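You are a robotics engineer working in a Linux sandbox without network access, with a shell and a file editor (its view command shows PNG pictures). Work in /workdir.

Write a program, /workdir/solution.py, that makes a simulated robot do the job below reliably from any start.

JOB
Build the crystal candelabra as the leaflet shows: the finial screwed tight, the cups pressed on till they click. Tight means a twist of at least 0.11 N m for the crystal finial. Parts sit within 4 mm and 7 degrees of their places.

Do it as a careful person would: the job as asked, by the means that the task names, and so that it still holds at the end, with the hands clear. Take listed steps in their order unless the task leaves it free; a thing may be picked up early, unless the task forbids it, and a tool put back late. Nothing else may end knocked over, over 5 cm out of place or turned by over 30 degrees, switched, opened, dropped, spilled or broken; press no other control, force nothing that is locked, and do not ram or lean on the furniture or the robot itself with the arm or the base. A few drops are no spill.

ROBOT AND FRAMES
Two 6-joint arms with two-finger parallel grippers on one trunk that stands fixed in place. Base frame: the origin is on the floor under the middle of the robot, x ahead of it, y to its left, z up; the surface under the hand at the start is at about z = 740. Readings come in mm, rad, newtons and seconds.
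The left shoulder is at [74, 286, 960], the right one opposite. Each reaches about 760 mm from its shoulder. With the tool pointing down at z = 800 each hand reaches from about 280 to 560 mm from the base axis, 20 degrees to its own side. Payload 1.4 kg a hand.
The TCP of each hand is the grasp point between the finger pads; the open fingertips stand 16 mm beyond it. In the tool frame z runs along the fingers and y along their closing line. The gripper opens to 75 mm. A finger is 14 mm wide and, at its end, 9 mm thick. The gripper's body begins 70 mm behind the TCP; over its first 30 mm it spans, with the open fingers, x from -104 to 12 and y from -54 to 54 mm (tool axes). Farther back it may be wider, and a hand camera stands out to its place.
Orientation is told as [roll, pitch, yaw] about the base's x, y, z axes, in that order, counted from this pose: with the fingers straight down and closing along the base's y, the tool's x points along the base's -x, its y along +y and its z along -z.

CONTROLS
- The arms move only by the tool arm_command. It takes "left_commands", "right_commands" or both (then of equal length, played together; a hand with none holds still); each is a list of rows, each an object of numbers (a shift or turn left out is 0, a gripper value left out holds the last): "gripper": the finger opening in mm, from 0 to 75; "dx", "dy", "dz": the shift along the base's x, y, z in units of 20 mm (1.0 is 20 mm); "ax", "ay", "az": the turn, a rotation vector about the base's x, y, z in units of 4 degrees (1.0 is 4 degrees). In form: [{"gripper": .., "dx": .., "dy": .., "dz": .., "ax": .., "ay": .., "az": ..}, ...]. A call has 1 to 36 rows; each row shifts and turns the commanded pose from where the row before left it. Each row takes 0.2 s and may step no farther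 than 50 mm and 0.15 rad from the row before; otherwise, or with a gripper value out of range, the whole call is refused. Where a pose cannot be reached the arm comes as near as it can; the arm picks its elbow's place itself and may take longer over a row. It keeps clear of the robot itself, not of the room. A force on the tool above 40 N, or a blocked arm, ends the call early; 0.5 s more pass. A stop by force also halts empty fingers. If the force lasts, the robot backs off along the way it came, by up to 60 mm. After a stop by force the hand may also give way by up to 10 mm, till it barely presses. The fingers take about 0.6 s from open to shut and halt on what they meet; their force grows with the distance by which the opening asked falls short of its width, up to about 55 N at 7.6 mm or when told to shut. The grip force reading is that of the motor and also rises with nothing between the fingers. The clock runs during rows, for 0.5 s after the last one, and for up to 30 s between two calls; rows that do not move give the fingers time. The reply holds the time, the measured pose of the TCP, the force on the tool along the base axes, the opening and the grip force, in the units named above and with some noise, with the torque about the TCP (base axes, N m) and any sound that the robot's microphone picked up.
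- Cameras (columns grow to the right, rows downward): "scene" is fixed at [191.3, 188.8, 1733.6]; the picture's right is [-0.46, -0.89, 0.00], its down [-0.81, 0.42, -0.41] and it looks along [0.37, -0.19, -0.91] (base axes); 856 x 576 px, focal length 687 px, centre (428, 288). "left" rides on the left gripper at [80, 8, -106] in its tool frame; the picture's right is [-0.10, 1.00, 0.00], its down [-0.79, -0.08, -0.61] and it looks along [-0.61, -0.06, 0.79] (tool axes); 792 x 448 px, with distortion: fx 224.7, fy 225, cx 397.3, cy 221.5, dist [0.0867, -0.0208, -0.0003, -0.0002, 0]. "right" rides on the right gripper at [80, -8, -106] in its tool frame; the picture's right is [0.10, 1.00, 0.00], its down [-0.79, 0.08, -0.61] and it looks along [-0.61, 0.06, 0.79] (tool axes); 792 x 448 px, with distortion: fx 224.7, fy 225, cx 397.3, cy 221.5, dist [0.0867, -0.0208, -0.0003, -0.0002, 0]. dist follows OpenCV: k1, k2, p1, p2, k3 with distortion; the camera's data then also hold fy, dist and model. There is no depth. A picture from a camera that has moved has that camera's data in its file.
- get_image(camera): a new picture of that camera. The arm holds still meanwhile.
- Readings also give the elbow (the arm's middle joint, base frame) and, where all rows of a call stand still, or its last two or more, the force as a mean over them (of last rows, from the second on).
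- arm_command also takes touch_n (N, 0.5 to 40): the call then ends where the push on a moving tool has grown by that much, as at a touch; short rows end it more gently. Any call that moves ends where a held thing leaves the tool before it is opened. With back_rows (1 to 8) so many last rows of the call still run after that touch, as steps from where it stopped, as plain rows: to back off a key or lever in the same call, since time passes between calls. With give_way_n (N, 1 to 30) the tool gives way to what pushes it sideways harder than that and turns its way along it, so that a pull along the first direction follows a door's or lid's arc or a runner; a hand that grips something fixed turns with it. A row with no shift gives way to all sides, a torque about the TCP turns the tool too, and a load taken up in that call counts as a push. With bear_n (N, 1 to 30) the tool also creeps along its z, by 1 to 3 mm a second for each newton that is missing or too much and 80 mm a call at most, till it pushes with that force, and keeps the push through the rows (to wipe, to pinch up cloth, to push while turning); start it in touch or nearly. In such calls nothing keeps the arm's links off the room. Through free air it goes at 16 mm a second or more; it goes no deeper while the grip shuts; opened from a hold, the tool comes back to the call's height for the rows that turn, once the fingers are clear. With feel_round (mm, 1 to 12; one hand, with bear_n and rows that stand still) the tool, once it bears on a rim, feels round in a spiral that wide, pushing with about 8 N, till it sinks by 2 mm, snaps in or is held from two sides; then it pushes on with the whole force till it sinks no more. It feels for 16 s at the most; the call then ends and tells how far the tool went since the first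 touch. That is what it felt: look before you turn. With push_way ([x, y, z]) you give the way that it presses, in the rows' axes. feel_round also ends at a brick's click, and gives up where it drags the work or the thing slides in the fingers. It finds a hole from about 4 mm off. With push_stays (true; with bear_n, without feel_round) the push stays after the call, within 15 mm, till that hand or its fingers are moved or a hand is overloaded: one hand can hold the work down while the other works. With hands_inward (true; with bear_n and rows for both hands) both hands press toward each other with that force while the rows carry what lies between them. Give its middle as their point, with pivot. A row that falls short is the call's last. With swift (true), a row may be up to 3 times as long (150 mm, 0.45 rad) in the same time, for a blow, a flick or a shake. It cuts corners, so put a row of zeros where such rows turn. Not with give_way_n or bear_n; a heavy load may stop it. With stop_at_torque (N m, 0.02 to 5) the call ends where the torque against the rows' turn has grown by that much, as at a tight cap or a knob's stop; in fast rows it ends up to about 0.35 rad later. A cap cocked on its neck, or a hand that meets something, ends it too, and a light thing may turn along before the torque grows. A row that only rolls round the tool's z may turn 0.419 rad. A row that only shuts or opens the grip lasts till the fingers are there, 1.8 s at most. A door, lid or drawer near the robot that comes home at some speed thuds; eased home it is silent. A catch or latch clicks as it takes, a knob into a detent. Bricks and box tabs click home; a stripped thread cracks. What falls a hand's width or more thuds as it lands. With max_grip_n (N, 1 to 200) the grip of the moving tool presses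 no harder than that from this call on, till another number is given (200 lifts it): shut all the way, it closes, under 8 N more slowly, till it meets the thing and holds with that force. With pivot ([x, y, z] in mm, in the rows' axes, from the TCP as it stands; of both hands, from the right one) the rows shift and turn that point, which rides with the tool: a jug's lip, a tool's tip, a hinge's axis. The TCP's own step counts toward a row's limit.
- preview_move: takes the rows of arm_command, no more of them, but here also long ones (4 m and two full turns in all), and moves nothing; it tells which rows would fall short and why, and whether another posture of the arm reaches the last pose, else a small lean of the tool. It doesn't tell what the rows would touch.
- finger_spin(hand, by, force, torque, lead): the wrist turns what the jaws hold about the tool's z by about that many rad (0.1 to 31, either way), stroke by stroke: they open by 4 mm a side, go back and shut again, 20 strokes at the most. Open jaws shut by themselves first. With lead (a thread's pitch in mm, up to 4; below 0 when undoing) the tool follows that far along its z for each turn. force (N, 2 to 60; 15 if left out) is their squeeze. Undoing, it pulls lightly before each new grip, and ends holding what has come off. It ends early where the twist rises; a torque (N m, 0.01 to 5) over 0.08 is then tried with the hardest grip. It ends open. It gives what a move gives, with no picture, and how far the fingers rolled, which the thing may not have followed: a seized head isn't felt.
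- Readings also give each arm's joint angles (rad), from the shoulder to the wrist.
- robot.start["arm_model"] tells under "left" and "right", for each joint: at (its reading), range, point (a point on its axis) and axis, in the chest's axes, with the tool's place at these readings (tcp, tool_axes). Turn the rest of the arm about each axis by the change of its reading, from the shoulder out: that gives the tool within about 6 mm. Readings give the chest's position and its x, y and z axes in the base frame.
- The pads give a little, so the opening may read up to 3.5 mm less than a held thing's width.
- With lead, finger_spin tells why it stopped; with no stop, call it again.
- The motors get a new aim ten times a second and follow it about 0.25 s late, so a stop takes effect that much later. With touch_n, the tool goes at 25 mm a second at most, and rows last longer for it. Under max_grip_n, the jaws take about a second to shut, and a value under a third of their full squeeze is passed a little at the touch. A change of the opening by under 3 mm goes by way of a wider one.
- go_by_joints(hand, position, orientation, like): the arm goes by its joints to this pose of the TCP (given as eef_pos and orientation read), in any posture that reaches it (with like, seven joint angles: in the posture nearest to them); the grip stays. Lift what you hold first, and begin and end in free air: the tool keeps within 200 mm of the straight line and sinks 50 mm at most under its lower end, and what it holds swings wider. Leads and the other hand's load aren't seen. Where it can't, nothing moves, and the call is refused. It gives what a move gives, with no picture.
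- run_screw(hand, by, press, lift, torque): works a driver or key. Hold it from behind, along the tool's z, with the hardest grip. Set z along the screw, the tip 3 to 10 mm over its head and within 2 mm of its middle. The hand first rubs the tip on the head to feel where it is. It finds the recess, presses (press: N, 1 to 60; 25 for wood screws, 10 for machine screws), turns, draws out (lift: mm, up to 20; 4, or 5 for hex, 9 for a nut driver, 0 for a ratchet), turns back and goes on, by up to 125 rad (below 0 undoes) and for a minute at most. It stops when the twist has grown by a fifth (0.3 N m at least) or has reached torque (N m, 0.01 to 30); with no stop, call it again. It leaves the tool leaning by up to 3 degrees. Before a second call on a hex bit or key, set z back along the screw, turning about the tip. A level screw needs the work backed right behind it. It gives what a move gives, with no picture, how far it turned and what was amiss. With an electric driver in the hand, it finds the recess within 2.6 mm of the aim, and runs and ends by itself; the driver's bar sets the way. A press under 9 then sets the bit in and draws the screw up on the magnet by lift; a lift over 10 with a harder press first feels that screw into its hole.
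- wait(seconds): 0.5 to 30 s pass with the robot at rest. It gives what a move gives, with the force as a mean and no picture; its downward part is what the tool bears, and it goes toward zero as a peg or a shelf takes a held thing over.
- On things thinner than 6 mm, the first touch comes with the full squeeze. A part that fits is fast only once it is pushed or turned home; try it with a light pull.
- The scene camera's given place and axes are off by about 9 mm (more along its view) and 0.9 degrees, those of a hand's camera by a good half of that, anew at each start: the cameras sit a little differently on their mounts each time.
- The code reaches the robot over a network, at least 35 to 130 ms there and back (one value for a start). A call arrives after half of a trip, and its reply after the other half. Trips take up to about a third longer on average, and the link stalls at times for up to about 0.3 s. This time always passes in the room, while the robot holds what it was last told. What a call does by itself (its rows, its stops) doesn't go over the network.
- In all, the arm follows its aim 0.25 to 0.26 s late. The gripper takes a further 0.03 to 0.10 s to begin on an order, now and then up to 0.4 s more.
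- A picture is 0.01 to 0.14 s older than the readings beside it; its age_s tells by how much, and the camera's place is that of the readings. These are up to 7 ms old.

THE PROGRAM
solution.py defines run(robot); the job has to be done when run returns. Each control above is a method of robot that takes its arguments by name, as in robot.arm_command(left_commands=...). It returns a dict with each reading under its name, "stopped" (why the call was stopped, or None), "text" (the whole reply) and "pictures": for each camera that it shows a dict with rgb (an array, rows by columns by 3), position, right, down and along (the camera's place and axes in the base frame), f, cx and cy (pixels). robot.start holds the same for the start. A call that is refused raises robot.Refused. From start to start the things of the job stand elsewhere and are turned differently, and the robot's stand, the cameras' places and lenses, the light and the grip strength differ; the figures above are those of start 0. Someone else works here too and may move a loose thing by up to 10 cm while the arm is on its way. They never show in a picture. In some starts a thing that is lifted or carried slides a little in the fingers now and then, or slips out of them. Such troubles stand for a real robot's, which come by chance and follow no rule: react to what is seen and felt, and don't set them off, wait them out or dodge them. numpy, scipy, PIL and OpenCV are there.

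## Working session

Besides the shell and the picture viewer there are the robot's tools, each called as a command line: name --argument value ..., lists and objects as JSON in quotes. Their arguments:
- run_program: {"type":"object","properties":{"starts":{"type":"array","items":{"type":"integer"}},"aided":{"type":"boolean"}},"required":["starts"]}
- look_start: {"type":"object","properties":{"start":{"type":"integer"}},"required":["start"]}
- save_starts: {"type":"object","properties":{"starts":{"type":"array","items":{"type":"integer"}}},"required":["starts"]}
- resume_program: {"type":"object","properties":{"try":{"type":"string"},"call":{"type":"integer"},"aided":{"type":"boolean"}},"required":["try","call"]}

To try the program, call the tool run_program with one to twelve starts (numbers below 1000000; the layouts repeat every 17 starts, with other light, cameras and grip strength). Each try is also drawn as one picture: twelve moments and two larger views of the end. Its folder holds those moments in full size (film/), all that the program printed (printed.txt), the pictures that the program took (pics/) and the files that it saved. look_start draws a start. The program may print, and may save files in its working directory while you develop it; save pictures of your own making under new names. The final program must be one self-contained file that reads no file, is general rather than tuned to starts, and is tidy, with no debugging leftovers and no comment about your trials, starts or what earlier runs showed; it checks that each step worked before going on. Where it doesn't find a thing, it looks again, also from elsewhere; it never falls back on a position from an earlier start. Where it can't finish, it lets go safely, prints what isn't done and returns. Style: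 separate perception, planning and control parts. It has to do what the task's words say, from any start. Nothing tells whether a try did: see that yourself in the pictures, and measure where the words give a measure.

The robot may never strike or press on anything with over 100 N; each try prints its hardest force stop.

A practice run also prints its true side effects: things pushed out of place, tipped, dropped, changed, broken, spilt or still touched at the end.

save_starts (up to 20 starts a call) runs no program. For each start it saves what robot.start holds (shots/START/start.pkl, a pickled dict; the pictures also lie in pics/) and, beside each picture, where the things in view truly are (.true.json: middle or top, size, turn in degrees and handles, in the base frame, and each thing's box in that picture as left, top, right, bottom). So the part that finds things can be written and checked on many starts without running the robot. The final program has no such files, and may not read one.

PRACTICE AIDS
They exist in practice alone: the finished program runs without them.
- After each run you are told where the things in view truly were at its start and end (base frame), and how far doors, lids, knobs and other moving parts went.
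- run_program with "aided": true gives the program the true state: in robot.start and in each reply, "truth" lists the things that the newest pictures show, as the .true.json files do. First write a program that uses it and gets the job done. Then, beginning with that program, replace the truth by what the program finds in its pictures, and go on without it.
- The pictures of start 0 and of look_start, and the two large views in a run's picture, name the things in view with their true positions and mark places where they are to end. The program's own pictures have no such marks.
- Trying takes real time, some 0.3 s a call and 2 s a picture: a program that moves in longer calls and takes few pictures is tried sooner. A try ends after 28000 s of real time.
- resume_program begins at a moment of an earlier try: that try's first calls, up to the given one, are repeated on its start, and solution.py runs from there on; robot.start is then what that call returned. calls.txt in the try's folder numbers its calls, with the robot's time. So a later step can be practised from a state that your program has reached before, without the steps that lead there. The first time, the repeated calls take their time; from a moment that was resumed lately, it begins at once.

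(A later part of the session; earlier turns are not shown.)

```bash
cd /workdir; cat src/20_kit.py; cat devhook.py; cat devrun.py; cat build.py; cat keep.sh
```

```text
# ========================================================== the kit and the grippers


class Kind:
    """A kind of part: its shape, standing on the origin, and how a hand holds it.

    The fingers close on its axis at grip_height, grip_depth beyond the TCP. Its width there is
    width. In the kit it stands shelf above the mat and sunk deep in the rack. Rests lists the
    leans, in degrees, at which it can stay on the mat.
    """

    def __init__(self, name, solids, count=1, width=0.0, grip_height=0.0, grip_depth=4.0,
                 squeeze=40.0, shelf=0.0, sunk=0.0, yaw_period=None, weight=0.0, rests=(0,)):
        self.name, self.solids, self.count, self.width = name, solids, count, width
        self.grip_height, self.grip_depth, self.squeeze = grip_height, grip_depth, squeeze
        self.shelf, self.sunk, self.yaw_period, self.weight = shelf, sunk, yaw_period, weight
        self.rests = np.array(rests) * DEG
        self.skin = np.vstack([solid.skin() for solid in solids])
        self.radius = np.linalg.norm(self.skin[:, :2], axis=1).max()
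        self.height = self.skin[:, 2].max()
        self.envelope = [prism(self.radius, 0, self.height)]

    def body(self, world):
        return Body(self.name, self.solids, world, kind=self)

    def resting(self, lean):
        """Its pose on a floor, with its middle over the origin and its top leaning towards x."""
        frame = pose(rotation=turn((0, lean, 0))) @ pose(-UP * self.height / 2)
        return raised(frame, -self.lowest(frame))

    def middle(self, frame):
        return place(frame, UP * self.height / 2)

    def lowest(self, frame):
        return place(frame, self.skin)[:, 2].min()

    def flipped(self, frame):
        return frame @ pose(UP * self.height, turn((0, np.pi, 0)))


PAN_RADIUS, PAN_HEIGHT, PIN_HEIGHT = 85.0, 26.4, 32.7
RING_RADIUS, RING_HEIGHT = 62.0, 31.0
COLLAR_HEIGHT, ROD_HEIGHT, SOCKET_DEPTH = 34.5, 180.0, 20.0
THREAD_PITCH, THREAD_LENGTH = 1.0, 5.5
MAT_SIZE, MAT_THICKNESS = np.array([295.7, 696.0]), 8.0
TABLE_HEIGHT = 745.0


def crown_solids():
    solids = [Lathe([(0, 0), (12.6, 0), (12.6, 43.5), (0, 43.5)], 'gold')]
    arm = [(10, 16), (37.8, 4.6), (58.8, 4.1), (77.9, 8.9), (87.7, 22.7)]
    branch = [(10, 11.9), (29.9, 16.3), (51.5, 28.2)]
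    for quarter in range(4):
        out, between = heading(quarter * np.pi / 2), heading((quarter + 0.5) * np.pi / 2)
        solids += [
            Lathe([(0, 24.9), (17.4, 24.9), (17.4, PAN_HEIGHT), (0, PAN_HEIGHT)], 'gold',
                  at=out * PAN_RADIUS),
            Lathe([(2.8, PAN_HEIGHT), (2.8, PIN_HEIGHT), (0, PIN_HEIGHT)], slack=0.3,
                  at=out * PAN_RADIUS),
            Lathe([(0, 25.1), (10.2, 25.1), (10.2, RING_HEIGHT), (0, RING_HEIGHT)], 'gold',
                  at=between * RING_RADIUS)]
        for way, line, radius in ((out, arm, 3.4), (between, branch, 2.2)):
            points = [way * r + UP * z for r, z in line]
            solids += [tube(a, b, radius, 'gold') for a, b in zip(points, points[1:])]
    return solids


MAT_CORNERS = np.array([(1, -1, 0), (1, 1, 0), (-1, 1, 0), (-1, -1, 0)]) * np.r_[MAT_SIZE / 2, 0]
MAT = [Wire([a, b], unit(a + b), 'felt', 0.2)
       for a, b in zip(MAT_CORNERS, np.roll(MAT_CORNERS, 1, 0))]
RACK = Kind('rack', [
    block((-15.8, 15.8), (-106, 106), (60.1, 69.9), 'wood'),
    block((-15.8, 96.3), (-106, 106), (0, 8.3), 'wood'),
    block((-15.8, 15.8), (-106, -96.8), (8.3, 60.1), 'wood'),
    block((-15.8, 15.8), (96.8, 106), (8.3, 60.1), 'wood'),
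    block((52.8, 96.3), (-106, 106), (8.3, 31.5), 'wood')], yaw_period=2 * np.pi)
FOOT = Kind('foot', [
    Lathe([(0, 0), (60, 0), (60, 13.7), (56.5, 16.2), (52.7, 18.5), (16.9, 24.9),
           (11.7, COLLAR_HEIGHT), (0, COLLAR_HEIGHT)], 'gold'),
    Lathe([(2.9, COLLAR_HEIGHT), (2.9, 168), (2.7, 168), (2.7, 178), (1.6, ROD_HEIGHT),
           (0, ROD_HEIGHT)])], width=29.5, grip_height=195)  # Its handle is the tight finial.
BALL = Kind('crystal ball bead', [
    Lathe([(0, 0), (10.7, 0), (19.6, 10.3), (19.6, 23.7), (10.7, 34), (0, 34)], 'pale', 0.5)],
    width=39, grip_height=17, squeeze=25, rests=(0, 49, 90))
SPACER = Kind('rhinestone spacer', [
    Lathe([(0, 0), (14.1, 0), (14.1, 13), (5, 13), (0, 13)], 'pale', 0.3, creases=(2, 3))],
    width=28.5, grip_height=10, grip_depth=11, squeeze=25, rests=(0, 90))
BARREL = Kind('pink barrel bead', [
    Lathe([(0, 0), (9.7, 0), (14.1, 12.4), (14.1, 31.6), (9.7, 44), (0, 44)], 'pink', 0.3)],
    width=28, grip_height=22, squeeze=25, rests=(0, 90))
CROWN = Kind('crown', crown_solids(), width=25, grip_height=37, grip_depth=7, yaw_period=np.pi / 2,
             weight=1.8)
FINIAL = Kind('crystal finial', [
    Lathe([(0, 0), (10.7, 0), (8.8, 16.8)], 'gold'),
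    Lathe([(8.8, 16.8), (14.6, 20), (14.6, 32), (8.4, 39), (0, 39)], 'pale', 0.6)],
    width=29.5, grip_height=26, rests=(0, 78, 90, 180))
DROP = Kind('pink crystal drop', [
    Lathe([(0, 0), (4.5, 17.2), (3.2, 58.1)], 'pink', 0.3),
    Lathe([(0, 58.1), (9.1, 58.1), (9.1, 69.5), (4.5, 74), (0, 74)], 'pale', 0.3)],
    count=4, width=18, grip_height=68, grip_depth=11, shelf=12, sunk=58, rests=(84,))
CUP = Kind('candle cup', [
    Lathe([(0, 0), (10.8, 0), (14.5, 11.3), (14.5, 32), (12.1, 32), (0, 32)], 'pale', 0.25,
          creases=(3, 4))], count=4, width=29, grip_height=21, rests=(0, 70, 90, 180))
CANDLE = Kind('white taper candle', [
    Lathe([(0, 0), (10.6, 0), (10.6, 101.9), (4.8, 110), (0, 110)], 'pale')],
    count=4, width=21, grip_height=58, shelf=8, sunk=24, rests=(0, 90))
BEADS = (BALL, SPACER, BARREL)
LEAFLET_ORDER = BEADS + (CROWN, FINIAL, DROP, CUP, CANDLE)


class Seat:
    """A place for one part of a kind on the thing that bears it.

    The part's base enters depth above its place. Tilts lists the hand's tilts, the best first.
    """

    def __init__(self, kind, bearer, local, depth, tilts=()):
        self.kind, self.bearer, self.local, self.depth = kind, bearer, local, depth
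        self.tilts = np.array(tilts) * DEG

    def frame(self, height=0.0):
        return self.bearer.world @ raised(self.local, height)

    def point(self, height=0.0):
        return self.frame(height)[:3, 3]

    def height_of(self, part):
        return unplace(self.frame(), part.position)[2]


def leaflet_seats(foot, crown):
    seats, height = [], COLLAR_HEIGHT
    for kind in BEADS + (CROWN, FINIAL):
        tilts = {CROWN: (35, 40, 30), FINIAL: (40, 35, 45)}.get(kind, (45, 40, 35, 30))
        seats.append(Seat(kind, foot, upright(0, 0, height, 2 * DEG), ROD_HEIGHT - height, tilts))
        height += kind.height
    for quarter in range(4):
        pan = heading(quarter * np.pi / 2) * PAN_RADIUS + UP * PAN_HEIGHT
        ring = heading((quarter + 0.5) * np.pi / 2) * RING_RADIUS + UP * RING_HEIGHT
        socket = pan + UP * (CUP.height - SOCKET_DEPTH)
        seats += [Seat(DROP, crown, pose(ring - UP * DROP.sunk), DROP.sunk, (35, 40, 30, 45, 25)),
                  Seat(CUP, crown, pose(pan), PIN_HEIGHT - PAN_HEIGHT, (30, 35, 25, 40, 45)),
                  Seat(CANDLE, crown, pose(socket), SOCKET_DEPTH, (50, 55, 45, 60, 40))]
    return seats


def rack_holes(rack):
    return [Seat(kind, rack, pose((x, y, kind.shelf)), kind.sunk)
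            for kind, x in ((DROP, 0.0), (CANDLE, 75.0)) for y in (-82.5, -27.5, 27.5, 82.5)]


FULL_OPENING = 75.0
FINGERTIPS = np.array([(7, 0, 16), (-8, 0, 14)])
WRIST_ROOM = Hull([(-44, 0, -160) + 66 * unit(way)
                   for way in itertools.product((-1, 0, 1), repeat=3) if any(way)])


class Gripper(Body):
    """A hand with its fingers and its camera. Its frame is the tool frame."""

    def __init__(self, side, world, camera_world):
        super().__init__(side, [block((-104, 14), (-54, 54), (-100, -62), slack=None),
                                block((-80, -8), (-36, 36), (-290, -100), slack=None),
                                block((-8, 58), (-16, 16), (-130, -110), slack=None)], world)
        self.camera = Body('camera', [block((-22, 22), (-16, 16), (-32, 3), slack=None)],
                           camera_world, self)
        self.stated_mount = self.camera.local
        self.fingers = [Body('finger', self._finger(sign), parent=self) for sign in (1, -1)]
        rail = [(2.1, y if side == 'right' else -y, -71.2) for y in (2, 20)]
        self.rail = Body('rail', [Wire(rail, UP, 'dark')], world, self)
        self.open_to(FULL_OPENING)

    @staticmethod
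    def _finger(sign):
        mirror = np.array([1, sign, 1])
        back = ((7, 7, 16), (-8, 7, 14), (7, 25, -50), (7, 25, -70), (-82, 25, -70))
        corners = [(x, y, z) for x, thickness, z in back for y in (0, thickness)]
        edges = (([(5.5, 3, 14.8), (5.8, 7.4, -11), (6.4, 22.2, -48.1)], (0, 1, 0)),
                 ([(-7, -0.1, 13.2), (-17.3, -0.1, 2), (-36.2, 1.1, -19.4)], (0, -1, 0)),
                 ([(5.6, 0.2, 15.8), (5.6, 2.6, 15.8)], (0, 0, 1)))
        return [Hull(corners * mirror, slack=None)] + [
            Wire(points * mirror, outward * mirror, 'dark') for points, outward in edges]

    def open_to(self, width):
        for finger, sign in zip(self.fingers, (1, -1)):
            finger.local = pose((0, sign * width / 2, 0))

    @property
    def pieces(self):
        return [self, self.camera] + self.fingers

    def shells(self, width):
        """The hand's hulls, each with its pose in the tool frame. The camera's comes first."""
        return ([(self.camera.local, self.camera.solids[0])]
                + [(np.eye(4), hull) for hull in self.solids + [WRIST_ROOM]]
                + [(pose((0, sign * width / 2, 0)), finger.solids[0])
                   for finger, sign in zip(self.fingers, (1, -1))])

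    def skin(self, width):
        return np.vstack([place(frame, hull.skin()) for frame, hull in self.shells(width)])


import os,pickle,time,json,traceback,glob,sys
import numpy as np, cv2
import app
from app import *
np.set_printoptions(precision=1,suppress=True,linewidth=200)
U=np.r_[1,1,1,DEG,DEG,DEG]
S=dict(pics={},calls=0,truth=None,looks=0,b=None,t0=time.time())
LOG=None
def log(*a):
    print(*a,file=LOG,flush=True)
def say(*a):
    print(*a); log('##',*a)
app.print=say
S['aim']={}
_play=Arm.play
def play(self,aims,*a,**k):
    S['aim'][self.side]=aims[-1]; return _play(self,aims,*a,**k)
Arm.play=play
class Spy:
    def __init__(s,r): s.r=r; s.start=r.start; s.Refused=r.Refused; S['truth']=r.start.get('truth')
    def __getattr__(s,name):
        f=getattr(s.r,name)
        def call(**k):
            rep=f(**k); S['calls']+=1
            if rep.get('truth'): S['truth']=rep['truth']
            if name!='get_image':
                for h in('left','right'):
                    if h+'_commands' in k or k.get('hand')==h or name=='wait':
                        rows=k.get(h+'_commands',[]); d=np.array([[r.get(x,0) for x in('dx','dy','dz','ax','ay','az')] for r in rows]).reshape(-1,6).sum(0)*np.repeat([20,4],3)
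                        arm=[a for a in S['b'].arms if a.side==h][0] if S['b'] else None
                        rd=pose(rep[h+'_eef_pos'],Rotation.from_euler('xyz',rep[h+'_orientation']).as_matrix()@FINGERS_DOWN)
                        log(f"{S['calls']} t{rep['t']} {h[0]} n{len(rows)} d{d} at{rd[:3,3]} lag{difference(rd,S['aim'].get(h,rd))/U} F{rep[h+'_contact_force']} T{rep[h+'_ft_torque']} w{rep[h+'_width']} g{rep[h+'_grip_force']}",{a:b for a,b in k.items() if 'commands' not in a} or '',rep['stopped'] or '',[l for l in rep['text'].split('\n') if not l.startswith(('t:','left_','right_','chest')) and 'joints allow' not in l] or '')
                S.setdefault('replies',[]).append((S['calls'],k,{a:b for a,b in rep.items() if a!='pictures'}))
            return rep
        return call
def paint(o,k=2):
    im=cv2.resize(o.view.rgb.astype(np.uint8),None,fx=k,fy=k,interpolation=cv2.INTER_CUBIC)
    pts,e,w=o.misfit(.6)
    for (u,v),ww in zip(o.view.project(pts),w): cv2.circle(im,(int((u+.5)*k*8-4),int((v+.5)*k*8-4)),7,(0,255,0) if ww>.4 else (255,60,60),-1,cv2.LINE_AA,3)
    return im[::-1,::-1]
KEY={'foot':'foot','crown':'crown'}
def true_err(body,foot):
    T=S['truth']
    if not T or foot is None: return ''
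    f=[t for t in T if 'foot' in t['name']]; c=[t for t in T if body.name in t['name']]
    if not f or not c: return ''
    mine=place(body.world,UP*body.kind.height/2)-place(foot.world,UP*90)
    t=min(c,key=lambda t:np.linalg.norm(np.subtract(t['centre'],f[0]['centre'])-mine))
    return f"err{mine-np.subtract(t['centre'],f[0]['centre'])} true{t['centre']} tilt{t['tilt']} yaw{t['yaw']}"
def dump(obj,path):
    b=S['b']; r=b.link.robot; rd=b.link.readings; b.link.robot=None; b.link.readings={k:v for k,v in rd.items() if k!='pictures'}
    class P(pickle.Pickler):
        def persistent_id(s,o):
            if isinstance(o,Kind): return [k for k,v in vars(app).items() if v is o][0]
            if isinstance(o,(Lathe,Hull)):
                for k,v in vars(app).items():
                    if isinstance(v,Kind) and any(o is x for x in v.solids): return (k,[o is x for x in v.solids].index(True))
    with open(path,'wb') as f: P(f).dump(obj)
    b.link.robot=r; b.link.readings=rd
def load(path):
    class Q(pickle.Unpickler):
        def find_class(s,m,n): return type('Stance',(),{}) if n=='Stance' else super().find_class(m,n)
        def persistent_load(s,p):
            if isinstance(p,str): return getattr(app,p)
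            L=getattr(app,p[0]).solids; return L[min(p[1],len(L)-1)]
    obj=Q(open(path,'rb')).load()
    b=obj[0] if isinstance(obj,tuple) else obj
    if 'kit' not in b.scene.__dict__:
        sc=b.scene; old=sc.__dict__.pop('things'); sc.kit=list(old); sc.missing=[]; sc.refuted=[]
        for k in (FOOT,RACK)+LEAFLET_ORDER:
            for _ in range(k.count-sum(t.kind is k for t in old)): sc.kit.append(k.body(np.eye(4))); sc.missing.append(sc.kit[-1])
        sc.kit.sort(key=lambda t:((FOOT,RACK)+LEAFLET_ORDER).index(t.kind))
        sc.foot,sc.rack,sc.crown=(next(t for t in sc.kit if t.kind is k) for k in (FOOT,RACK,CROWN))
        sc.seats,sc.holes=leaflet_seats(sc.foot,sc.crown),rack_holes(sc.rack); b.worker=b.arms[1]; b.tours=1; b.seat=sc.seats[0]
        for t in sc.kit: t.fixed=t.kind in (FINIAL,CUP) and t.parent in (sc.foot,sc.crown)
    for t in b.scene.kit: t.solids=list(t.kind.solids)
    for a in b.arms: a.__dict__.setdefault('tried',[]); a.__dict__.setdefault('adrift',False)
    b.__dict__.setdefault('home',None); b.scene.__dict__.setdefault('upset',set()); b.link.__dict__.setdefault('clicked',False); b.link.__dict__.setdefault('near_misses',0)
    return obj
_look=Scene.look; _pic=Link.picture
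def picture(self,c):
    p=_pic(self,c); S['pics'][c]=dict(p); return p
def look(self,arms,loose=None,*a,**k):
    S['looks']+=1; n=S['looks']; S['pics']={}; pred=[x.gripper.world for x in arms]; before={b:b.local.copy() for b in loose or {}}; t=time.process_time()
    dump((S['b'],arms,loose,a,k,S['truth']),f'looks/{n:03d}.pkl')
    out=_look(self,arms,loose,*a,**k); t=time.process_time()-t
    for c,p in S['pics'].items(): p['rgb']=cv2.imencode('.png',p['rgb'],[cv2.IMWRITE_PNG_COMPRESSION,1])[1]
    pickle.dump((S['pics'],S['truth']),open(f'looks/{n:03d}.pics','wb'))
    cv2.imwrite(f'looks/{n:03d}.jpg',np.vstack([paint(o) for o in out])[...,::-1],[cv2.IMWRITE_JPEG_QUALITY,88])
    log(f"  LOOK {n} cpu{t:.1f}",*[f"{x.side[0]} q{o.misfit(.6)[2].mean():.2f}/{len(o.points)} d{difference(x.gripper.world,p)/U}" for x,o,p in zip(arms,out,pred)])
    foot=self.foot if self.foot in self.things else None
    low=[f"{t.name.split()[-1]}@{t.position[0]:.0f},{t.position[1]:.0f}:{mean_support(out,t):.2f}/{sum(o.support(t)[1] for o in out)}" for t in self.things if verdict(out,t)<1 and sum(o.support(t)[1] for o in out)>=16]
    if low: log('     LOW',*low)
    for b in loose or {}:
        par=b.parent.world if b.parent else np.eye(4)
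        log(f"     {b.name}",*[f"{o.support(b)[0]:.2f}/{o.support(b)[1]}" for o in out],f"moved{difference(b.world,par@before[b])/U} +-{b.doubt/U} at{b.position} lean{lean_of(b.world)/DEG:.1f}",true_err(b,foot) if b is not foot else [ (t['centre'],t['yaw'],t['tilt']) for t in S['truth'] or [] if 'foot' in t['name']])
    return out
def checkpoint(name):
    dump(S['b'],f"state_{S['calls']}_{name}.pkl"); say('checkpoint',name,'call',S['calls'],'t',S['b'].link.readings['t'],'real',round(time.time()-S['t0']))
def resume(robot,run,call):
    f=glob.glob(f'/workdir/runs/{run:03d}_*/state_{call}_*.pkl')[0]; b=load(f); b.link.robot=robot; S['calls']=call; S['b']=b
    if 'left_eef_pos' in robot.start: b.link.readings=robot.start
    b.link.heard=[]
    for a in b.arms:
        d=a.deviation
        if 'flanks' not in d.__dict__:
            import scipy.linalg
            d.flanks=np.zeros(3); d.state=np.r_[d.BACKLASH,d.state]; d.covariance=scipy.linalg.block_diag(np.diag(d.LASTING[:3]**2),d.covariance)
    return b
def main(robot):
    global LOG
    LOG=open('dev.log','w'); os.makedirs('looks',exist_ok=True); Scene.look=look; Link.picture=picture; S['t0']=time.time()
    g={}; exec(open('/workdir/plan.py').read(),g)
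    try: g['go'](Spy(robot))
    except Exception: say(traceback.format_exc())
    finally:
        pickle.dump(S.get('replies',[]),open('replies.pkl','wb'))
        if S['b']: checkpoint('end')

def wrap(cls,name,pre=None,post=None):
    f=getattr(cls,name)
    def g(self,*a,**k):
        if pre: pre(self,*a,**k)
        r=f(self,*a,**k)
        if post: post(self,r,*a,**k)
        return r
    setattr(cls,name,g)
def _init(self,r,*a): S['b']=self
wrap(Builder,'__init__',post=_init)
def _fill(self,r,seat):
    dump(self,f"state_{S['calls']}_{seat.kind.name.split()[-1]}.pkl")
    log('##',seat.kind.name.split()[-1],self.worker.side[0],f"t{S.get('tilt',0):.0f} c{S['calls']} {self.link.readings['t']:.0f}s in{S.get('in')}")
wrap(Builder,'complete',post=_fill)
def _stock(self,r,views,least,fallen): log('## stock',[t.name for t in self.missing],[(t.name.split()[-1],t.position.round().tolist(),round(lean_of(t.world)/DEG)) for t in S['missing'] if t not in self.missing])
def _stock0(self,views,least,fallen):
    S['missing']=list(self.missing); keep=[(v.rgb,v.colours) for v in views]
    for v in views: v.rgb=v.rgb.astype(np.uint8); v.colours=None
    dump((S['b'],views,least,fallen,S['truth']),f"looks/stock_{S['calls']}.pkl")
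    for v,k in zip(views,keep): v.rgb,v.colours=k
wrap(Scene,'take_stock',_stock0,_stock)
def _e0(self,arm,part,seat): S['in']=S['calls']; S['tilt']=yaw_and_tilt(inverse(part.local))[1]/DEG; log('## enter')
def _e1(self,r,arm,part,seat): S['in']=S['calls']-S['in']; log('## entered',part.position-seat.point(seat.depth))
wrap(Builder,'enter',_e0,_e1)
wrap(Builder,'recover',pre=lambda self,n:dump(self,f"state_{S['calls']}_trouble.pkl"))
wrap(Handler,'locate',pre=lambda self,t:log('## pick',t.part.name,t.part.position,'lean',round(lean_of(t.part.world)/DEG),t.arm.side,np.degrees(yaw_and_tilt(t.arm.gripper.world))))
wrap(Handler,'grasp',pre=lambda self,t:t.rough and say('NIP',t.part.name,t.part.position[:2].round(),'lean',round(lean_of(t.part.world)/DEG),t.arm.side[0],np.degrees(yaw_and_tilt(t.poses[-1])).round(),'roll',round(np.arcsin(t.poses[-1][2,1])/DEG),'skew',round(np.arcsin(t.poses[-1][:3,1]@t.part.world[:3,2])/DEG)))
wrap(Handler,'set_down',pre=lambda self,arm:self.scene.held_by(arm) and say('set down',self.scene.held_by(arm).name,'held at',round(yaw_and_tilt(inverse(self.scene.held_by(arm).local))[1]/DEG)))
wrap(Builder,'crown_turn',post=lambda self,r,*a,**k:log('## twist',round(r/DEG,1)))
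wrap(Scene,'follow',pre=lambda self,v,t:S.update(was=t.position.copy()),post=lambda self,r,v,t:(say if r and np.linalg.norm(S['was']-t.position)>8 else log)('follow',t.name,S['was'],r,t.position))

def _foot(): return [(t['centre'],t['yaw'],t['tilt']) for t in S['truth'] or [] if 'foot' in t['name']]
def _c0(self,spot):
    S['carry']=self.scene.foot.position.copy(),_foot()
    if spot is not None: dump(self,f"state_{S['calls']}_carry.pkl")
wrap(Handler,'carry',_c0,lambda self,r,spot:spot is not None and (r or np.linalg.norm(spot-self.scene.foot.position)>15) and say('CARRY',r,'c',S['calls'],S['carry'][0][:2].round(),'to',spot[:2].round(),'now',self.scene.foot.position[:2].round(),'true',S['carry'][1],_foot()))
wrap(Arm,'convey',lambda self,s:log('## convey',self.side,s,np.degrees(yaw_and_tilt(self.gripper.world))),lambda self,r,s:log('## conveyed'))
# ---- deliberate drops for practice
def let_fall(arm,aims,share,*a,**k):
    n=max(1,int(round(share*len(aims)))); b=S['b']; part=b.scene.held_by(arm)
    steps=[difference(q,p)/np.repeat([20,4*DEG],3) for p,q in zip([arm.aim]+aims,aims)][:n+2]
    rows=[dict(zip(('dx','dy','dz','ax','ay','az'),map(float,s))) for s in steps]
    rows[min(n,len(rows)-1)]['gripper']=float(part.kind.width+9)
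    b.link.command(**{arm.side+'_commands':rows}); b.link.command(**{arm.side+'_commands':[{'gripper':0.0}]})
    arm.aim=aims[len(rows)-1]; arm.refresh(); say('LET FALL',part.name,arm.gripper.position)
    b.link.readings=dict(b.link.readings,text=b.link.readings['text']+'\nthe held thing left the tool')
    raise Trouble('the held thing left the tool (practice)')
def arm_falls(when):
    """when: dict kind -> list of shares (or None) for successive carries"""
    inner=Arm.play; _travel=Handler.travel
    def travel(self,arm,*a,**k):
        p=self.scene.held_by(arm); S['fall']=when[p.kind].pop(0) if p and when.get(p.kind) else None
        S['faller']=arm
        try: return _travel(self,arm,*a,**k)
        finally: S['fall']=None
    def play(self,aims,*a,**k):
        if S.get('fall') is not None and self is S['faller']: return let_fall(self,aims,S['fall'])
        return inner(self,aims,*a,**k)
    Handler.travel=travel; Arm.play=play
def all_truth():
    return S.setdefault('all',{})

def teleport(arm,hand):
    reading,angles=arm._solve(hand); assert angles is not None
    rd=arm.link.readings=dict(arm.link.readings); s=arm.side
    rd[s+'_eef_pos']=reading[:3,3]; rd[s+'_orientation']=Rotation.from_matrix(reading[:3,:3]@FINGERS_DOWN).as_euler('xyz')
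    q=np.array(rd[s+'_joint angles'],float); q[arm.chain.used]=angles; rd[s+'_joint angles']=q; arm.aim=reading; arm.refresh()
def revive(views):
    for v in views: v.rgb=v.rgb.astype(np.float32); v.colours=v._classify()
    return views
import sys,os,pickle,time,json,traceback,glob
sys.path.insert(0,'/workdir')
import numpy as np
import app, devhook
def run(robot):
    devhook.main(robot)
import glob,sys
src=''.join(open(f).read().rstrip('\n')+'\n\n\n' for f in sorted(glob.glob('/workdir/src/*.py'))).rstrip('\n')+'\n'
open('/workdir/app.py','w').write(src)
if 'final' in sys.argv: open('/workdir/solution.py','w').write(src)
elif 'dev' in sys.argv: open('/workdir/solution.py','w').write(open('/workdir/devrun.py').read())
#!/bin/bash
# copies the small logs of a batch out of runs/
for d in /workdir/runs/$1_*; do n=$(basename $d); mkdir -p /workdir/keep/$n; cp $d/dev.log $d/printed.txt $d/state_*trouble.pkl /workdir/keep/$n/ 2>/dev/null; done; du -sh /workdir/keep; date
```

```bash
cd /workdir; cat src/30_fit.py | sed -n 1,289p
```

```text
# ======================================================================= perception

# How much it counts against an edge that the same colour goes on beyond it.
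SAME_COLOUR = {'dark': 0.97, 'pale': 0.3}


def step_up(value, low, high):
    return np.clip((value - low) / (high - low), 0, 1)


class View:
    """One picture, with the body that stands for its camera and those that cover part of it."""

    def __init__(self, picture, camera):
        self.camera, self.covers = camera, []
        self.rgb = picture['rgb'].astype(np.float32)
        self.size = np.array(self.rgb.shape[1::-1])
        self.focal = np.array([picture['f'], picture.get('fy', picture['f'])])
        self.middle = np.array([picture['cx'], picture['cy']]) - 0.5
        self.lens = np.array(picture.get('dist', np.zeros(5)), float)
        self.colours = self._classify()

    def _classify(self):
        """For each of the kit's colours, how well each pixel matches it, from 0 to 1.

        Odd is whatever stands out from its surroundings.
        """
        smooth = cv2.GaussianBlur(self.rgb, (0, 0), 0.6) + 3
        red, green, blue = np.moveaxis(np.log(smooth), 2, 0)
        warm, purple, light = red - blue, (red + blue) / 2 - green, smooth.max(axis=2)
        pale = (light < 245) & (np.abs(purple) < 0.12) & (warm < 0.4) & (warm > -0.15)
        pale &= light >= np.percentile(light[pale], 75) if pale.any() else False
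        white = np.median(light[pale]) if pale.any() else 180.0
        if pale.any():
            warm = warm - np.clip(np.median(warm[pale]), 0.05, 0.3)
            purple = purple - np.clip(np.median(purple[pale]), -0.08, 0.03)
        glare = step_up(light, 235, 250)
        black = step_up(light / white, 0.2, 0.13)
        felt = step_up(purple, 0.1, 0.2) * step_up(warm, 0.3, 0.15) * step_up(warm, -0.6, -0.45)
        dim = step_up(light / white, 0.55, 0.4) * step_up(np.abs(warm), 0.4, 0.25) * (1 - felt)
        coarse = cv2.resize(np.uint8(self.rgb), tuple(self.size // 4), interpolation=cv2.INTER_AREA)
        around = cv2.resize(cv2.medianBlur(coarse, 19), tuple(self.size)).astype(np.float32)
        return {
            'odd': step_up(np.abs(np.log((smooth + 7) / (around + 10))).max(axis=2), 0.08, 0.25),
            'felt': felt,
            'gold': np.maximum(step_up(warm, 0.45, 0.7) * step_up(purple, 0.08, 0.0), 0.4 * glare),
            'wood': step_up(warm, 0.25, 0.45) * step_up(purple, 0.12, 0.04),
            'pink': step_up(purple, 0.2, 0.32) * step_up(warm, 0.15, 0.3),
            'dark': np.maximum(dim, black),
            'pale': step_up(purple, 0.22, 0.12) * step_up(warm, 0.5, 0.3),
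        }

    def project(self, points):
        """Pixels of world points; far outside the picture for points beyond the lens's field."""
        local = unplace(self.camera.world, points)
        depth = np.maximum(local[..., 2], 1e-3)
        x, y = local[..., 0] / depth, local[..., 1] / depth
        square = x * x + y * y
        k1, k2, p1, p2 = self.lens[:4]
        gain = 1 + square * (k1 + k2 * square)
        pixels = np.stack([x * gain + 2 * p1 * x * y + p2 * (square + 2 * x * x),
                           y * gain + 2 * p2 * x * y + p1 * (square + 2 * y * y)], -1)
        return np.where(square[..., None] < 3.3, pixels * self.focal + self.middle, -1e4)

    def pixel_rates(self, points):
        """How the pixels change with the points: an array of 2 x 3 matrices."""
        base = self.project(points)
        return np.stack([self.project(points + 0.01 * axis) - base for axis in np.eye(3)], -1) * 100

    def rays(self, pixels):
        matrix = np.array([[self.focal[0], 0, self.middle[0]], [0, self.focal[1], self.middle[1]],
                           [0, 0, 1]])
        flat = cv2.undistortPointsIter(np.array(pixels, float).reshape(-1, 1, 2), matrix, self.lens,
                                       None, None, (cv2.TERM_CRITERIA_COUNT, 20, 0))[:, 0]
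        return np.c_[flat, np.ones(len(flat))] @ self.camera.world[:3, :3].T

    def on_level(self, pixels, height):
        rays = self.rays(pixels)
        eye = self.camera.position
        return eye + rays * ((height - eye[2]) / np.minimum(rays[:, 2], -1e-3))[:, None]

    def shows(self, pixels, border=3):
        return ((pixels > border) & (pixels < self.size - 1 - border)).all(axis=-1)

    def read(self, image, pixels):
        """The image's values at the pixels, an array of rows by columns by 2."""
        pixels = pixels.astype(np.float32)
        return cv2.remap(image, pixels[..., 0], pixels[..., 1], cv2.INTER_LINEAR,
                         borderMode=cv2.BORDER_REPLICATE)

    def hidden(self, points, bodies, owners=None):
        bodies = [None if body is self.camera else body for body in [*bodies, *self.covers]]
        return behind(self.camera.position, points, bodies, owners)


def behind(viewpoint, points, bodies, owners=None):
    """Which of the points lie behind one of the bodies. Owners tells whose point each is."""
    hidden = np.zeros(len(points), bool)
    distance = np.linalg.norm(points - viewpoint, axis=1)
    for index, body in enumerate(bodies):
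        if body is None:
            continue
        frame = body.world
        eye, local = unplace(frame, viewpoint), unplace(frame, points)
        rays = (local - eye) / distance[:, None]
        own = owners == index if owners is not None else np.zeros(len(points), bool)
        for solid in body.solids:
            if solid.hollow:
                continue
            offset = solid.centre - eye
            along = np.clip(rays @ offset, 0, distance)
            near = offset @ offset - 2 * along * (rays @ offset) + along ** 2
            near = (near < (solid.radius + 3) ** 2) & ~hidden
            for chosen, grow in ((near & own, -0.3), (near & ~own, 1.2)):
                if chosen.any():
                    ends = local[chosen] - rays[chosen] * (1.0 if grow < 0 else 6.0)
                    hidden[chosen] = solid.hides(eye, ends, grow)
    return hidden


class Outline:
    """The edges that a view should show of the bodies, as points with normals in the picture."""

    def __init__(self, view, bodies, others=(), spacing=3.5, clear=False):
        self.view, self.bodies = view, list(bodies)
        rows, self.solids = [np.zeros((0, 11))], []
        for index, body in enumerate(self.bodies):
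            frame = body.world
            eye = unplace(frame, view.camera.position)
            for solid in body.solids:
                if solid.slack is None:
                    continue
                away = max(np.linalg.norm(solid.centre - eye), 60)
                parts = solid.outline(eye, spacing * away / view.focal[0])
                labels = np.tile((index, len(self.solids)), (len(parts[0]), 1))
                self.solids.append(solid)
                rows.append(np.c_[place(frame, parts[0]), parts[1] @ frame[:3, :3].T,
                                  parts[2] @ frame[:3, :3].T, labels])
        rows = np.vstack(rows)
        rows = rows[view.shows(view.project(rows[:, :3]))]
        if not clear:
            rows = rows[~view.hidden(rows[:, :3], self.bodies + list(others), rows[:, 9])]
        self.points, self.owner, self.solid = rows[:, :3], *rows[:, 9:].T.astype(int)
        self.pixels, rates = view.project(self.points), view.pixel_rates(self.points)
        self.normal = unit(np.einsum('nij,nj->ni', rates, rows[:, 3:6])[:, ::-1] * (1, -1))
        self.rate = np.einsum('ni,nij->nj', self.normal, rates)
        side = np.einsum('nj,nj->n', self.rate, rows[:, 6:9])
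        self.normal[side < 0] *= -1
        self.rate[side < 0] *= -1
        self.rim = side != 0
        slack = np.array([self.solids[k].slack for k in self.solid])
        self.noise = np.hypot(0.4, slack * np.linalg.norm(self.rate, axis=1))
        self.colour = np.array([self.solids[k].colour or '' for k in self.solid])
        self.frames = [body.world for body in self.bodies]
        self.found = self.trust = self.weights = None

    def evidence(self, reach):
        """Offsets along the normals, and how much each looks like the edge that is sought."""
        offsets = np.arange(-reach - 1, reach + 1.01, 0.5)
        if not len(self.points):
            return offsets[2:-2], *np.zeros((2, 0, len(offsets) - 4))
        line = self.pixels[:, None] + offsets[:, None] * self.normal[:, None]
        beside = 1.3 * self.normal[:, None, ::-1] * (1, -1)
        profile = sum(self.view.read(self.view.rgb, line + k * beside) for k in (-1, 0, 1)) / 3
        change = np.linalg.norm(profile[:, 3:] - profile[:, :-3], axis=2)
        contrast = (change[:, 1:] + change[:, :-1]) / 2
        level = 5 + 0.06 * profile[:, 2:-2].mean(axis=2)
        trust = contrast ** 2 / (contrast ** 2 + level ** 2)
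        trust *= np.sqrt(contrast / (contrast.max(axis=1, keepdims=True) + 1e-6))
        line = line[:, 2:-2]
        for colour, match in self.view.colours.items():
            chosen = (self.colour == colour) & self.rim
            if chosen.any():
                depth = 1.8 * self.normal[chosen, None]
                inside = self.view.read(match, line[chosen] - depth)
                outside = self.view.read(match, line[chosen] + depth)
                goes_on = SAME_COLOUR.get(colour, 0.6) * outside * inside
                trust[chosen] *= (0.1 + 0.9 * inside) * (1 - goes_on)
        return offsets[2:-2], contrast, trust * self.view.shows(line, 1)

    def search(self, reach, keep=4):
        """Finds the best few edges across each point."""
        offsets, contrast, trust = self.evidence(reach)
        before, here, after = contrast[:, :-2], contrast[:, 1:-1], contrast[:, 2:]
        trust = trust[:, 1:-1] * ((here > before) & (here >= after))
        curvature = np.minimum(before - 2 * here + after, -1e-6)
        peak = offsets[1:-1] + 0.25 * (before - after) / curvature
        best = np.argsort(-trust, axis=1)[:, :keep]
        self.found = np.clip(np.take_along_axis(peak, best, 1), -reach, reach)
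        self.trust = np.take_along_axis(trust, best, 1)

    def misfit(self, blur):
        """With the bodies where they are now: the points, their pixel errors and their weights."""
        points = self.points.copy()
        for index, body in enumerate(self.bodies):
            chosen = self.owner == index
            points[chosen] = place(body.world @ inverse(self.frames[index]), points[chosen])
        moved = np.einsum('ni,ni->n', self.view.project(points) - self.pixels, self.normal)
        errors = self.found - moved[:, None]
        odds = self.trust * np.exp(-0.5 * errors ** 2 / (blur ** 2 + self.noise[:, None] ** 2))
        total = odds.sum(axis=1) + 1e-12
        return points, (odds * errors).sum(axis=1) / total, total / (total + 0.15)

    def jacobian(self, points, body):
        """How the points' pixels move across the edges with a step of the body."""
        sign = np.array([body in other.lineage() for other in self.bodies], float)[self.owner]
        sign -= body in self.view.camera.lineage()
        return sign[:, None] * np.c_[self.rate, np.cross(points - body.position, self.rate)]

    def settle(self):
        """Notes how well the picture bears out each point, with the bodies where they are now."""
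        self.weights = self.misfit(0.6)[2]

    def quality(self):
        return self.weights.sum() / (len(self.weights) + 1)

    def support(self, body):
        """The share of the body's expected edges that the picture bears out, and their number."""
        weights = self.weights[self.owner == self.bodies.index(body)]
        return (weights.mean() if len(weights) else 0.0), len(weights)


def freedom(shift, lean_deg=0.0, yaw_deg=0.0, lift=None):
    """How far a body may be from where it is thought to be, as one standard deviation."""
    lift = shift if lift is None else lift
    return np.maximum([shift, shift, lift, lean_deg * DEG, lean_deg * DEG, yaw_deg * DEG], 1e-5)


def fit(views, bodies, loose, reaches=(7, 3), others=(), clear=False):
    """Moves the loose bodies until the outlines match the views. Returns the outlines.

    The others only hide things. With clear, nothing does.
    """
    start = {body: body.local for body in loose}
    prior = np.concatenate(list(loose.values())) ** -2.0
    for reach in reaches:
        outlines = [Outline(view, bodies, others, clear=clear) for view in views]
        for outline in outlines:
            outline.search(reach)
        for blur in np.geomspace(reach / 2, max(reach / 8, 0.5), 6):
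            drift = [difference(body.world, (body.parent.world if body.parent else np.eye(4))
                                @ start[body]) for body in loose]
            matrix, vector = np.diag(prior), -prior * np.concatenate(drift)
            for outline in outlines:
                points, errors, weights = outline.misfit(blur)
                jacobian = np.hstack([outline.jacobian(points, body) for body in loose])
                weighted = jacobian.T * weights / (3 * outline.noise ** 2 + blur ** 2)
                matrix += weighted @ jacobian
                vector += weighted @ errors
            steps = np.linalg.solve(matrix, vector).reshape(-1, 6)
            for body, step in sorted(zip(loose, steps), key=lambda pair: -len(pair[0].lineage())):
                body.world = stepped(body.world, step)
    for body, deviation in zip(loose, np.sqrt(np.diag(np.linalg.inv(matrix))).reshape(-1, 6)):
        body.doubt = deviation
    for outline in outlines:
        outline.settle()
    return outlines


def mean_support(outlines, body):
    """How well all the views together bear the body out, from 0 to 1."""
    shares, counts = np.array([outline.support(body) for outline in outlines]).T
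    return shares @ counts / (counts.sum() + 8)


def verdict(outlines, body):
    """1 if the views show the body, -1 if they show that it is not there, 0 if they can't tell."""
    shares, counts = np.array([outline.support(body) for outline in outlines]).T
    if counts.sum() < 16:
        return 0
    usual = np.array([max(outline.quality(), 0.55) for outline in outlines])
    ratio = shares @ counts / (usual @ counts)
    return 1 if ratio > 0.72 else -1 if ratio < 0.58 else 0


def choose_guess(views, body, guesses, slack, others):
    """Fits the body from each guess at its pose, leaves it at the best and returns its support.

    The first guess is the expected one. It stands unless another is clearly better.
    """
    results = []
    for guess in guesses:
        body.local = guess
        support = mean_support(fit(views, [body], {body: slack}, (9, 4), others), body)
        results.append((support + 0.04 * (not results), body.local))
        if results[0][0] > 0.72:
            break
    support, body.local = max(results, key=first)
    return support
```

```bash
cd /workdir; for d in keep/042_*; do echo $d; grep -n "pick foot" -A6 $d/dev.log | cut -c1-260 | head -24; done
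```

```text
keep/042_start600
922:## pick foot [496.1   3.4 743.9] lean 0 left [-46.2  34.9]
923-  LOOK 126 cpu0.6 l q0.71/1022 d[-0.5  1.2  1.  -0.1 -0.1  0.2]
924-     foot 0.84/15 moved[-0.9  1.7  0.   0.   0.   0. ] +-[0.3 0.4 0.  0.  0.  0. ] at[495.2   5.  743.9] lean0.2 [([497.0, 2.0, 838.0], -101.0, 0)]
925-584 t1050.7 l n1 d[-1.8  0.5  1.3 -0.2 -0.7  0.3] at[ 493.1    3.4 1002.9] lag[ 0.   0.4 -0.5  0.1  0.1 -0. ] F[1.5, -0.7, 1.0] T[-0.01, -0.01, 0.01] w49.9 g0.0   
926-585 t1051.5 l n1 d[0. 0. 0. 0. 0. 0.] at[ 493.1    3.4 1002.8] lag[ 0.   0.4 -0.6  0.1  0.1 -0. ] F[1.7, 0.2, 0.5] T[0.0, 0.0, 0.01] w49.9 g0.1   
927-586 t1053.4 l n6 d[-18.3  21.8  41.7  -0.1  -0.2   0. ] at[ 474.7   24.7 1040.5] lag[-0.1 -0.1 -4.6  0.2  0.2  0.2] F[2.3, -2.2, 0.7] T[0.0, 0.02, 0.02] w49.9 g0.1   
928-## A step did not work: the foot is not seen where it was.
--
1176:## pick foot [495.4   2.2 743.9] lean 0 left [ 1.7 50.2]
1177-  LOOK 165 cpu0.7 l q0.70/1006 d[-1.1 -1.5  0.2  0.1 -0.2 -0.1]
1178-     foot 0.00/0 moved[0.4 0.  0.  0.  0.  0. ] +-[0.3 0.4 0.  0.  0.  0. ] at[495.8   2.2 743.9] lean0.2 [([497.0, 2.0, 838.0], -101.0, 0)]
1179-758 t1398.4 l n1 d[ 0.1  0.4  3.  -0.  -0.1  0.1] at[ 493.6   -1.2 1006. ] lag[ 0.1  0.6 -0.1  0.1  0.   0.1] F[-0.3, 0.7, -0.4] T[-0.01, 0.02, -0.03] w48.9 g0.0   
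1180-759 t1399.2 l n1 d[0. 0. 0. 0. 0. 0.] at[ 493.6   -1.2 1006. ] lag[ 0.1  0.6 -0.1  0.1  0.   0.1] F[-0.3, 0.4, 0.1] T[-0.03, -0.01, -0.03] w48.9 g0.1   
1181-760 t1400.9 l n5 d[-38.6   1.3  28.4   0.4   0.4   0.1] at[ 457.    -0.1 1031.1] lag[ 2.1  0.4 -3.4  0.5  0.1  0.5] F[0.2, 0.2, -1.0] T[-0.01, 0.01, -0.01] w48.9 g0.1   
1182-## A step did not work: the foot is not seen where it was.
keep/042_start601
1055:## pick foot [496.5 -11.  749.2] lean 0 left [-23.2  35.6]
1056-  LOOK 142 cpu0.7 l q0.71/971 d[-0.  -2.4 -0.1 -0.  -0.1  0. ]
1057-     foot 0.86/5 moved[ 0.5 -0.6  0.   0.   0.   0. ] +-[0.3 0.4 0.  0.  0.  0. ] at[497.  -11.6 749.2] lean0.2 [([496.0, -6.0, 838.0], -93.0, 0)]
1058-679 t1167.0 l n1 d[-3.1 -2.   1.8 -0.1 -0.2  0.4] at[ 493.4   -9.  1001.2] lag[-1.6 -0.1 -3.9  0.2  0.4 -0.1] F[2.1, -3.1, 1.2] T[-0.02, 0.01, 0.03] w50.3 g0.0   
1059-680 t1167.8 l n1 d[0. 0. 0. 0. 0. 0.] at[ 493.3   -9.1 1001. ] lag[-1.7 -0.2 -4.1  0.2  0.4 -0.1] F[2.2, -0.8, 0.7] T[-0.01, 0.0, -0.02] w50.3 g0.0   
1060-681 t1169.6 l n5 d[-28.2   9.5  37.6   0.1   0.1  -0. ] at[ 467.8   -1.  1036.9] lag[ 1.  -1.6 -5.8  0.1  0.3 -0.2] F[0.2, 0.0, -0.1] T[-0.02, -0.04, 0.01] w50.3 g0.1   
1061-## A step did not work: the foot is not seen where it was.
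keep/042_start602
708:## pick foot [497.1   1.8 747.1] lean 0 left [-46.2  39.9]
709-  LOOK 101 cpu0.6 l q0.74/829 d[-0.   0.5 -0.4 -0.1 -0.1  0. ]
710-     foot 0.00/0 moved[0.3 0.8 0.  0.  0.  0. ] +-[0.3 0.3 0.  0.  0.  0. ] at[497.4   2.5 747.1] lean0.0 [([497.0, -3.0, 838.0], -94.0, 0)]
711-454 t800.2 l n1 d[-0.3  2.   1.1 -0.3 -0.4 -0.1] at[495.    3.7 996.7] lag[ 1.1  0.4  1.3 -0.1 -0.1 -0. ] F[1.4, -1.0, -0.9] T[0.01, -0.02, -0.04] w50.2 g0.0   
712-455 t801.0 l n1 d[0. 0. 0. 0. 0. 0.] at[495.1   3.9 996.4] lag[ 1.2  0.6  1.  -0.1 -0.1 -0. ] F[0.8, -0.4, 0.0] T[0.0, 0.0, -0.02] w50.2 g0.1   
713-456 t802.8 l n6 d[-21.2  25.2  35.4   0.1   0.3  -0. ] at[ 475.3   25.5 1028.4] lag[ 2.6 -3.  -2.4  0.1 -0.2  0.1] F[-3.0, 2.8, -2.5] T[-0.04, -0.06, -0.02] w50.2 g0.0   
714-## A step did not work: the foot is not seen where it was.
--
755:## pick foot [498.8   1.7 747.1] lean 0 left [ 1.9 50.5]
756-  LOOK 112 cpu0.5 l q0.73/524 d[-1.2 -1.6 -0.2 -0.1 -0.2 -0.3]
757-     foot 0.00/0 moved[-0.4  0.3  0.   0.   0.   0. ] +-[0.4 0.3 0.  0.  0.  0. ] at[498.3   2.  747.1] lean0.0 [([497.0, -3.0, 838.0], -94.0, 0)]
758-483 t882.0 l n1 d[ 0.1  0.3  1.9  0.2 -0.3  0.3] at[ 500.4   -1.7 1000.3] lag[-0.2 -0.2  0.6  0.2 -0.2 -0. ] F[-1.4, 0.5, 0.0] T[-0.02, 0.04, -0.02] w49.5 g0.1   
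759-484 t882.8 l n1 d[0. 0. 0. 0. 0. 0.] at[ 500.4   -1.8 1000.3] lag[-0.2 -0.3  0.6  0.1 -0.2 -0.1] F[0.2, 1.4, 0.6] T[-0.05, 0.01, -0.05] w49.5 g0.0   
760-485 t884.7 l n6 d[-38.5   0.8  29.4   0.5  -0.   -0.2] at[ 466.1   -2.1 1027.5] lag[ 4.  -1.4 -1.6  0.2 -0.1  0.2] F[4.3, -3.0, 2.4] T[-0.02, 0.03, -0.01] w49.5 g0.1   
761-## A step did not work: the foot is not seen where it was.
--
824:## pick foot [498.3   2.  747.1] lean 0 left [-82.1  50.3]
825-  LOOK 129 cpu0.5 l q0.74/590 d[ 0.   0.3 -0.2  0.1 -0.1  0.1]
826-     foot 0.00/0 moved[-0.4  0.4  0.   0.   0.   0. ] +-[0.4 0.4 0.  0.  0.  0. ] at[497.9   2.5 747.1] lean0.0 [([497.0, -3.0, 838.0], -94.0, 0)]
827-525 t1001.8 l n1 d[ 0.   2.4  1.6 -0.4 -0.6  0.1] at[497.8   3.4 995.4] lag[ 1.8  1.3 -0.5 -0.1 -0.1  0.2] F[6.0, -1.4, 1.3] T[0.03, 0.07, -0.04] w49.2 g0.0   
828-526 t1002.5 l n1 d[0. 0. 0. 0. 0. 0.] at[497.4   2.9 994.9] lag[ 1.4  0.8 -1.   0.  -0.1  0.1] F[1.1, -0.1, 0.1] T[-0.01, 0.01, 0.02] w49.2 g0.1   
829-527 t1004.4 l n6 d[-4.5 36.8 33.4 -0.2 -0.3  0.1] at[ 493.2   37.6 1026.1] lag[ 1.7 -1.3 -3.2 -0.  -0.1  0.2] F[3.6, -1.1, 2.0] T[0.03, 0.0, 0.02] w49.2 g0.0   
830-## A step did not work: the foot is not seen where it was.
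keep/042_start603
1009:## pick foot [490.8  -4.3 747.1] lean 0 left [-23.2  35.1]
1010-  LOOK 132 cpu0.5 l q0.74/987 d[-0.1 -0.2 -0.  -0.2 -0.  -0.1]
1011-     foot 0.86/8 moved[ 0.3 -0.1  0.   0.   0.   0. ] +-[0.3 0.3 0.  0.  0.  0. ] at[491.1  -4.4 747.1] lean0.1 [([493.0, -7.0, 838.0], -96.0, 0)]
1012-664 t1116.1 l n1 d[-1.3 -2.6  3.1 -0.4 -0.7  0.1] at[ 487.8  -15.2 1009.2] lag[-0.2 -2.3  1.8 -0.  -0.1 -0.1] F[2.4, -1.4, 1.0] T[0.04, 0.03, -0.03] w49.5 g0.1   
1013-665 t1116.9 l n1 d[0. 0. 0. 0. 0. 0.] at[ 488.1  -14.8 1008.9] lag[ 0.1 -1.9  1.5 -0.  -0.1 -0.1] F[0.1, -0.2, 0.1] T[0.02, 0.01, -0.04] w49.5 g0.1   
1014-666 t1118.8 l n6 d[-26.    8.6  43.5  -0.2  -0.4  -0.1] at[ 462.7   -6.2 1047.2] lag[ 0.7 -1.9 -3.7  0.1  0.1 -0.2] F[1.2, -0.3, 1.7] T[-0.01, 0.01, -0.01] w49.5 g0.0   
1015-## A step did not work: the foot is not seen where it was.
--
1053:## pick foot [491.7  -4.7 747.1] lean 0 right [22.8 50.6]
1054-  LOOK 143 cpu0.7 r q0.66/736 d[-0.1  1.2 -0.9 -0.2 -0.3  0.4]
1055-     foot 0.00/0 moved[-0.5  1.   0.   0.   0.   0. ] +-[0.5 0.6 0.  0.  0.  0. ] at[491.1  -3.6 747.1] lean0.0 [([493.0, -7.0, 838.0], -96.0, 0)]
1056-693 t1195.7 r n1 d[-1.   2.9 -2.3 -0.1 -0.2  0.2] at[492.1   1.  999.1] lag[-0.9  3.2 -2.8 -0.1  0.1  0.3] F[-1.1, -2.1, -1.4] T[0.0, -0.02, 0.01] w49.2 g0.1   
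1057-694 t1196.5 r n1 d[0. 0. 0. 0. 0. 0.] at[492.4   0.5 999.1] lag[-0.6  2.7 -2.8 -0.1  0.1  0.3] F[-0.7, -1.7, 0.2] T[0.0, 0.0, 0.0] w49.2 g0.0   
1058-695 t1198.1 r n5 d[-36.9 -11.3  24.7  -0.4   0.5   0.4] at[ 459.    -8.8 1023.1] lag[ 2.9  4.7 -3.5 -0.1 -0.1  0.1] F[1.6, 1.7, 0.6] T[-0.03, 0.05, 0.02] w49.2 g0.1   
1059-## A step did not work: the foot is not seen where it was.
--
1132:## pick foot [489.9 -18.7 747.1] lean 0 left [11.7 50.7]
1133-  LOOK 166 cpu0.6 l q0.34/762 d[-0.5  0.5 -1.3  0.2 -0.3 -0.1]
1134-     LOW crown@490,-17:0.26/141 drop@531,-64:0.10/46 drop@537,24:0.18/45 cup@496,68:0.15/69 candle@485,-101:0.15/88 candle@496,69:0.09/73
1135-     foot 0.00/0 moved[-0.   2.6 -0.   0.   0.   0. ] +-[0.7 0.8 0.  0.  0.  0. ] at[489.8 -16.1 747.1] lean0.0 [([492.0, -21.0, 838.0], -82.0, 0)]
1136-747 t1344.3 l n1 d[-2.8 -0.3  3.9 -0.1 -0.5  0.3] at[ 487.8  -29.5 1010.7] lag[-0.4 -0.8  0.8  0.   0.  -0.1] F[0.5, -1.3, -0.4] T[0.0, -0.01, 0.01] w49.1 g0.1   
1137-748 t1345.1 l n1 d[0. 0. 0. 0. 0. 0.] at[ 487.8  -29.6 1010.5] lag[-0.4 -0.9  0.6  0.   0.  -0.1] F[0.3, -0.9, 1.2] T[-0.01, 0.0, -0.04] w49.1 g0.1   
1138-749 t1346.9 l n6 d[-37.3  -7.4  33.8  -0.3  -0.3  -0.1] at[ 451.7  -37.4 1040.2] lag[ 0.8 -1.3 -3.5  0.5  0.5 -0.1] F[-1.6, 3.4, -2.4] T[-0.05, 0.02, -0.04] w49.1 g0.0   
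--
```

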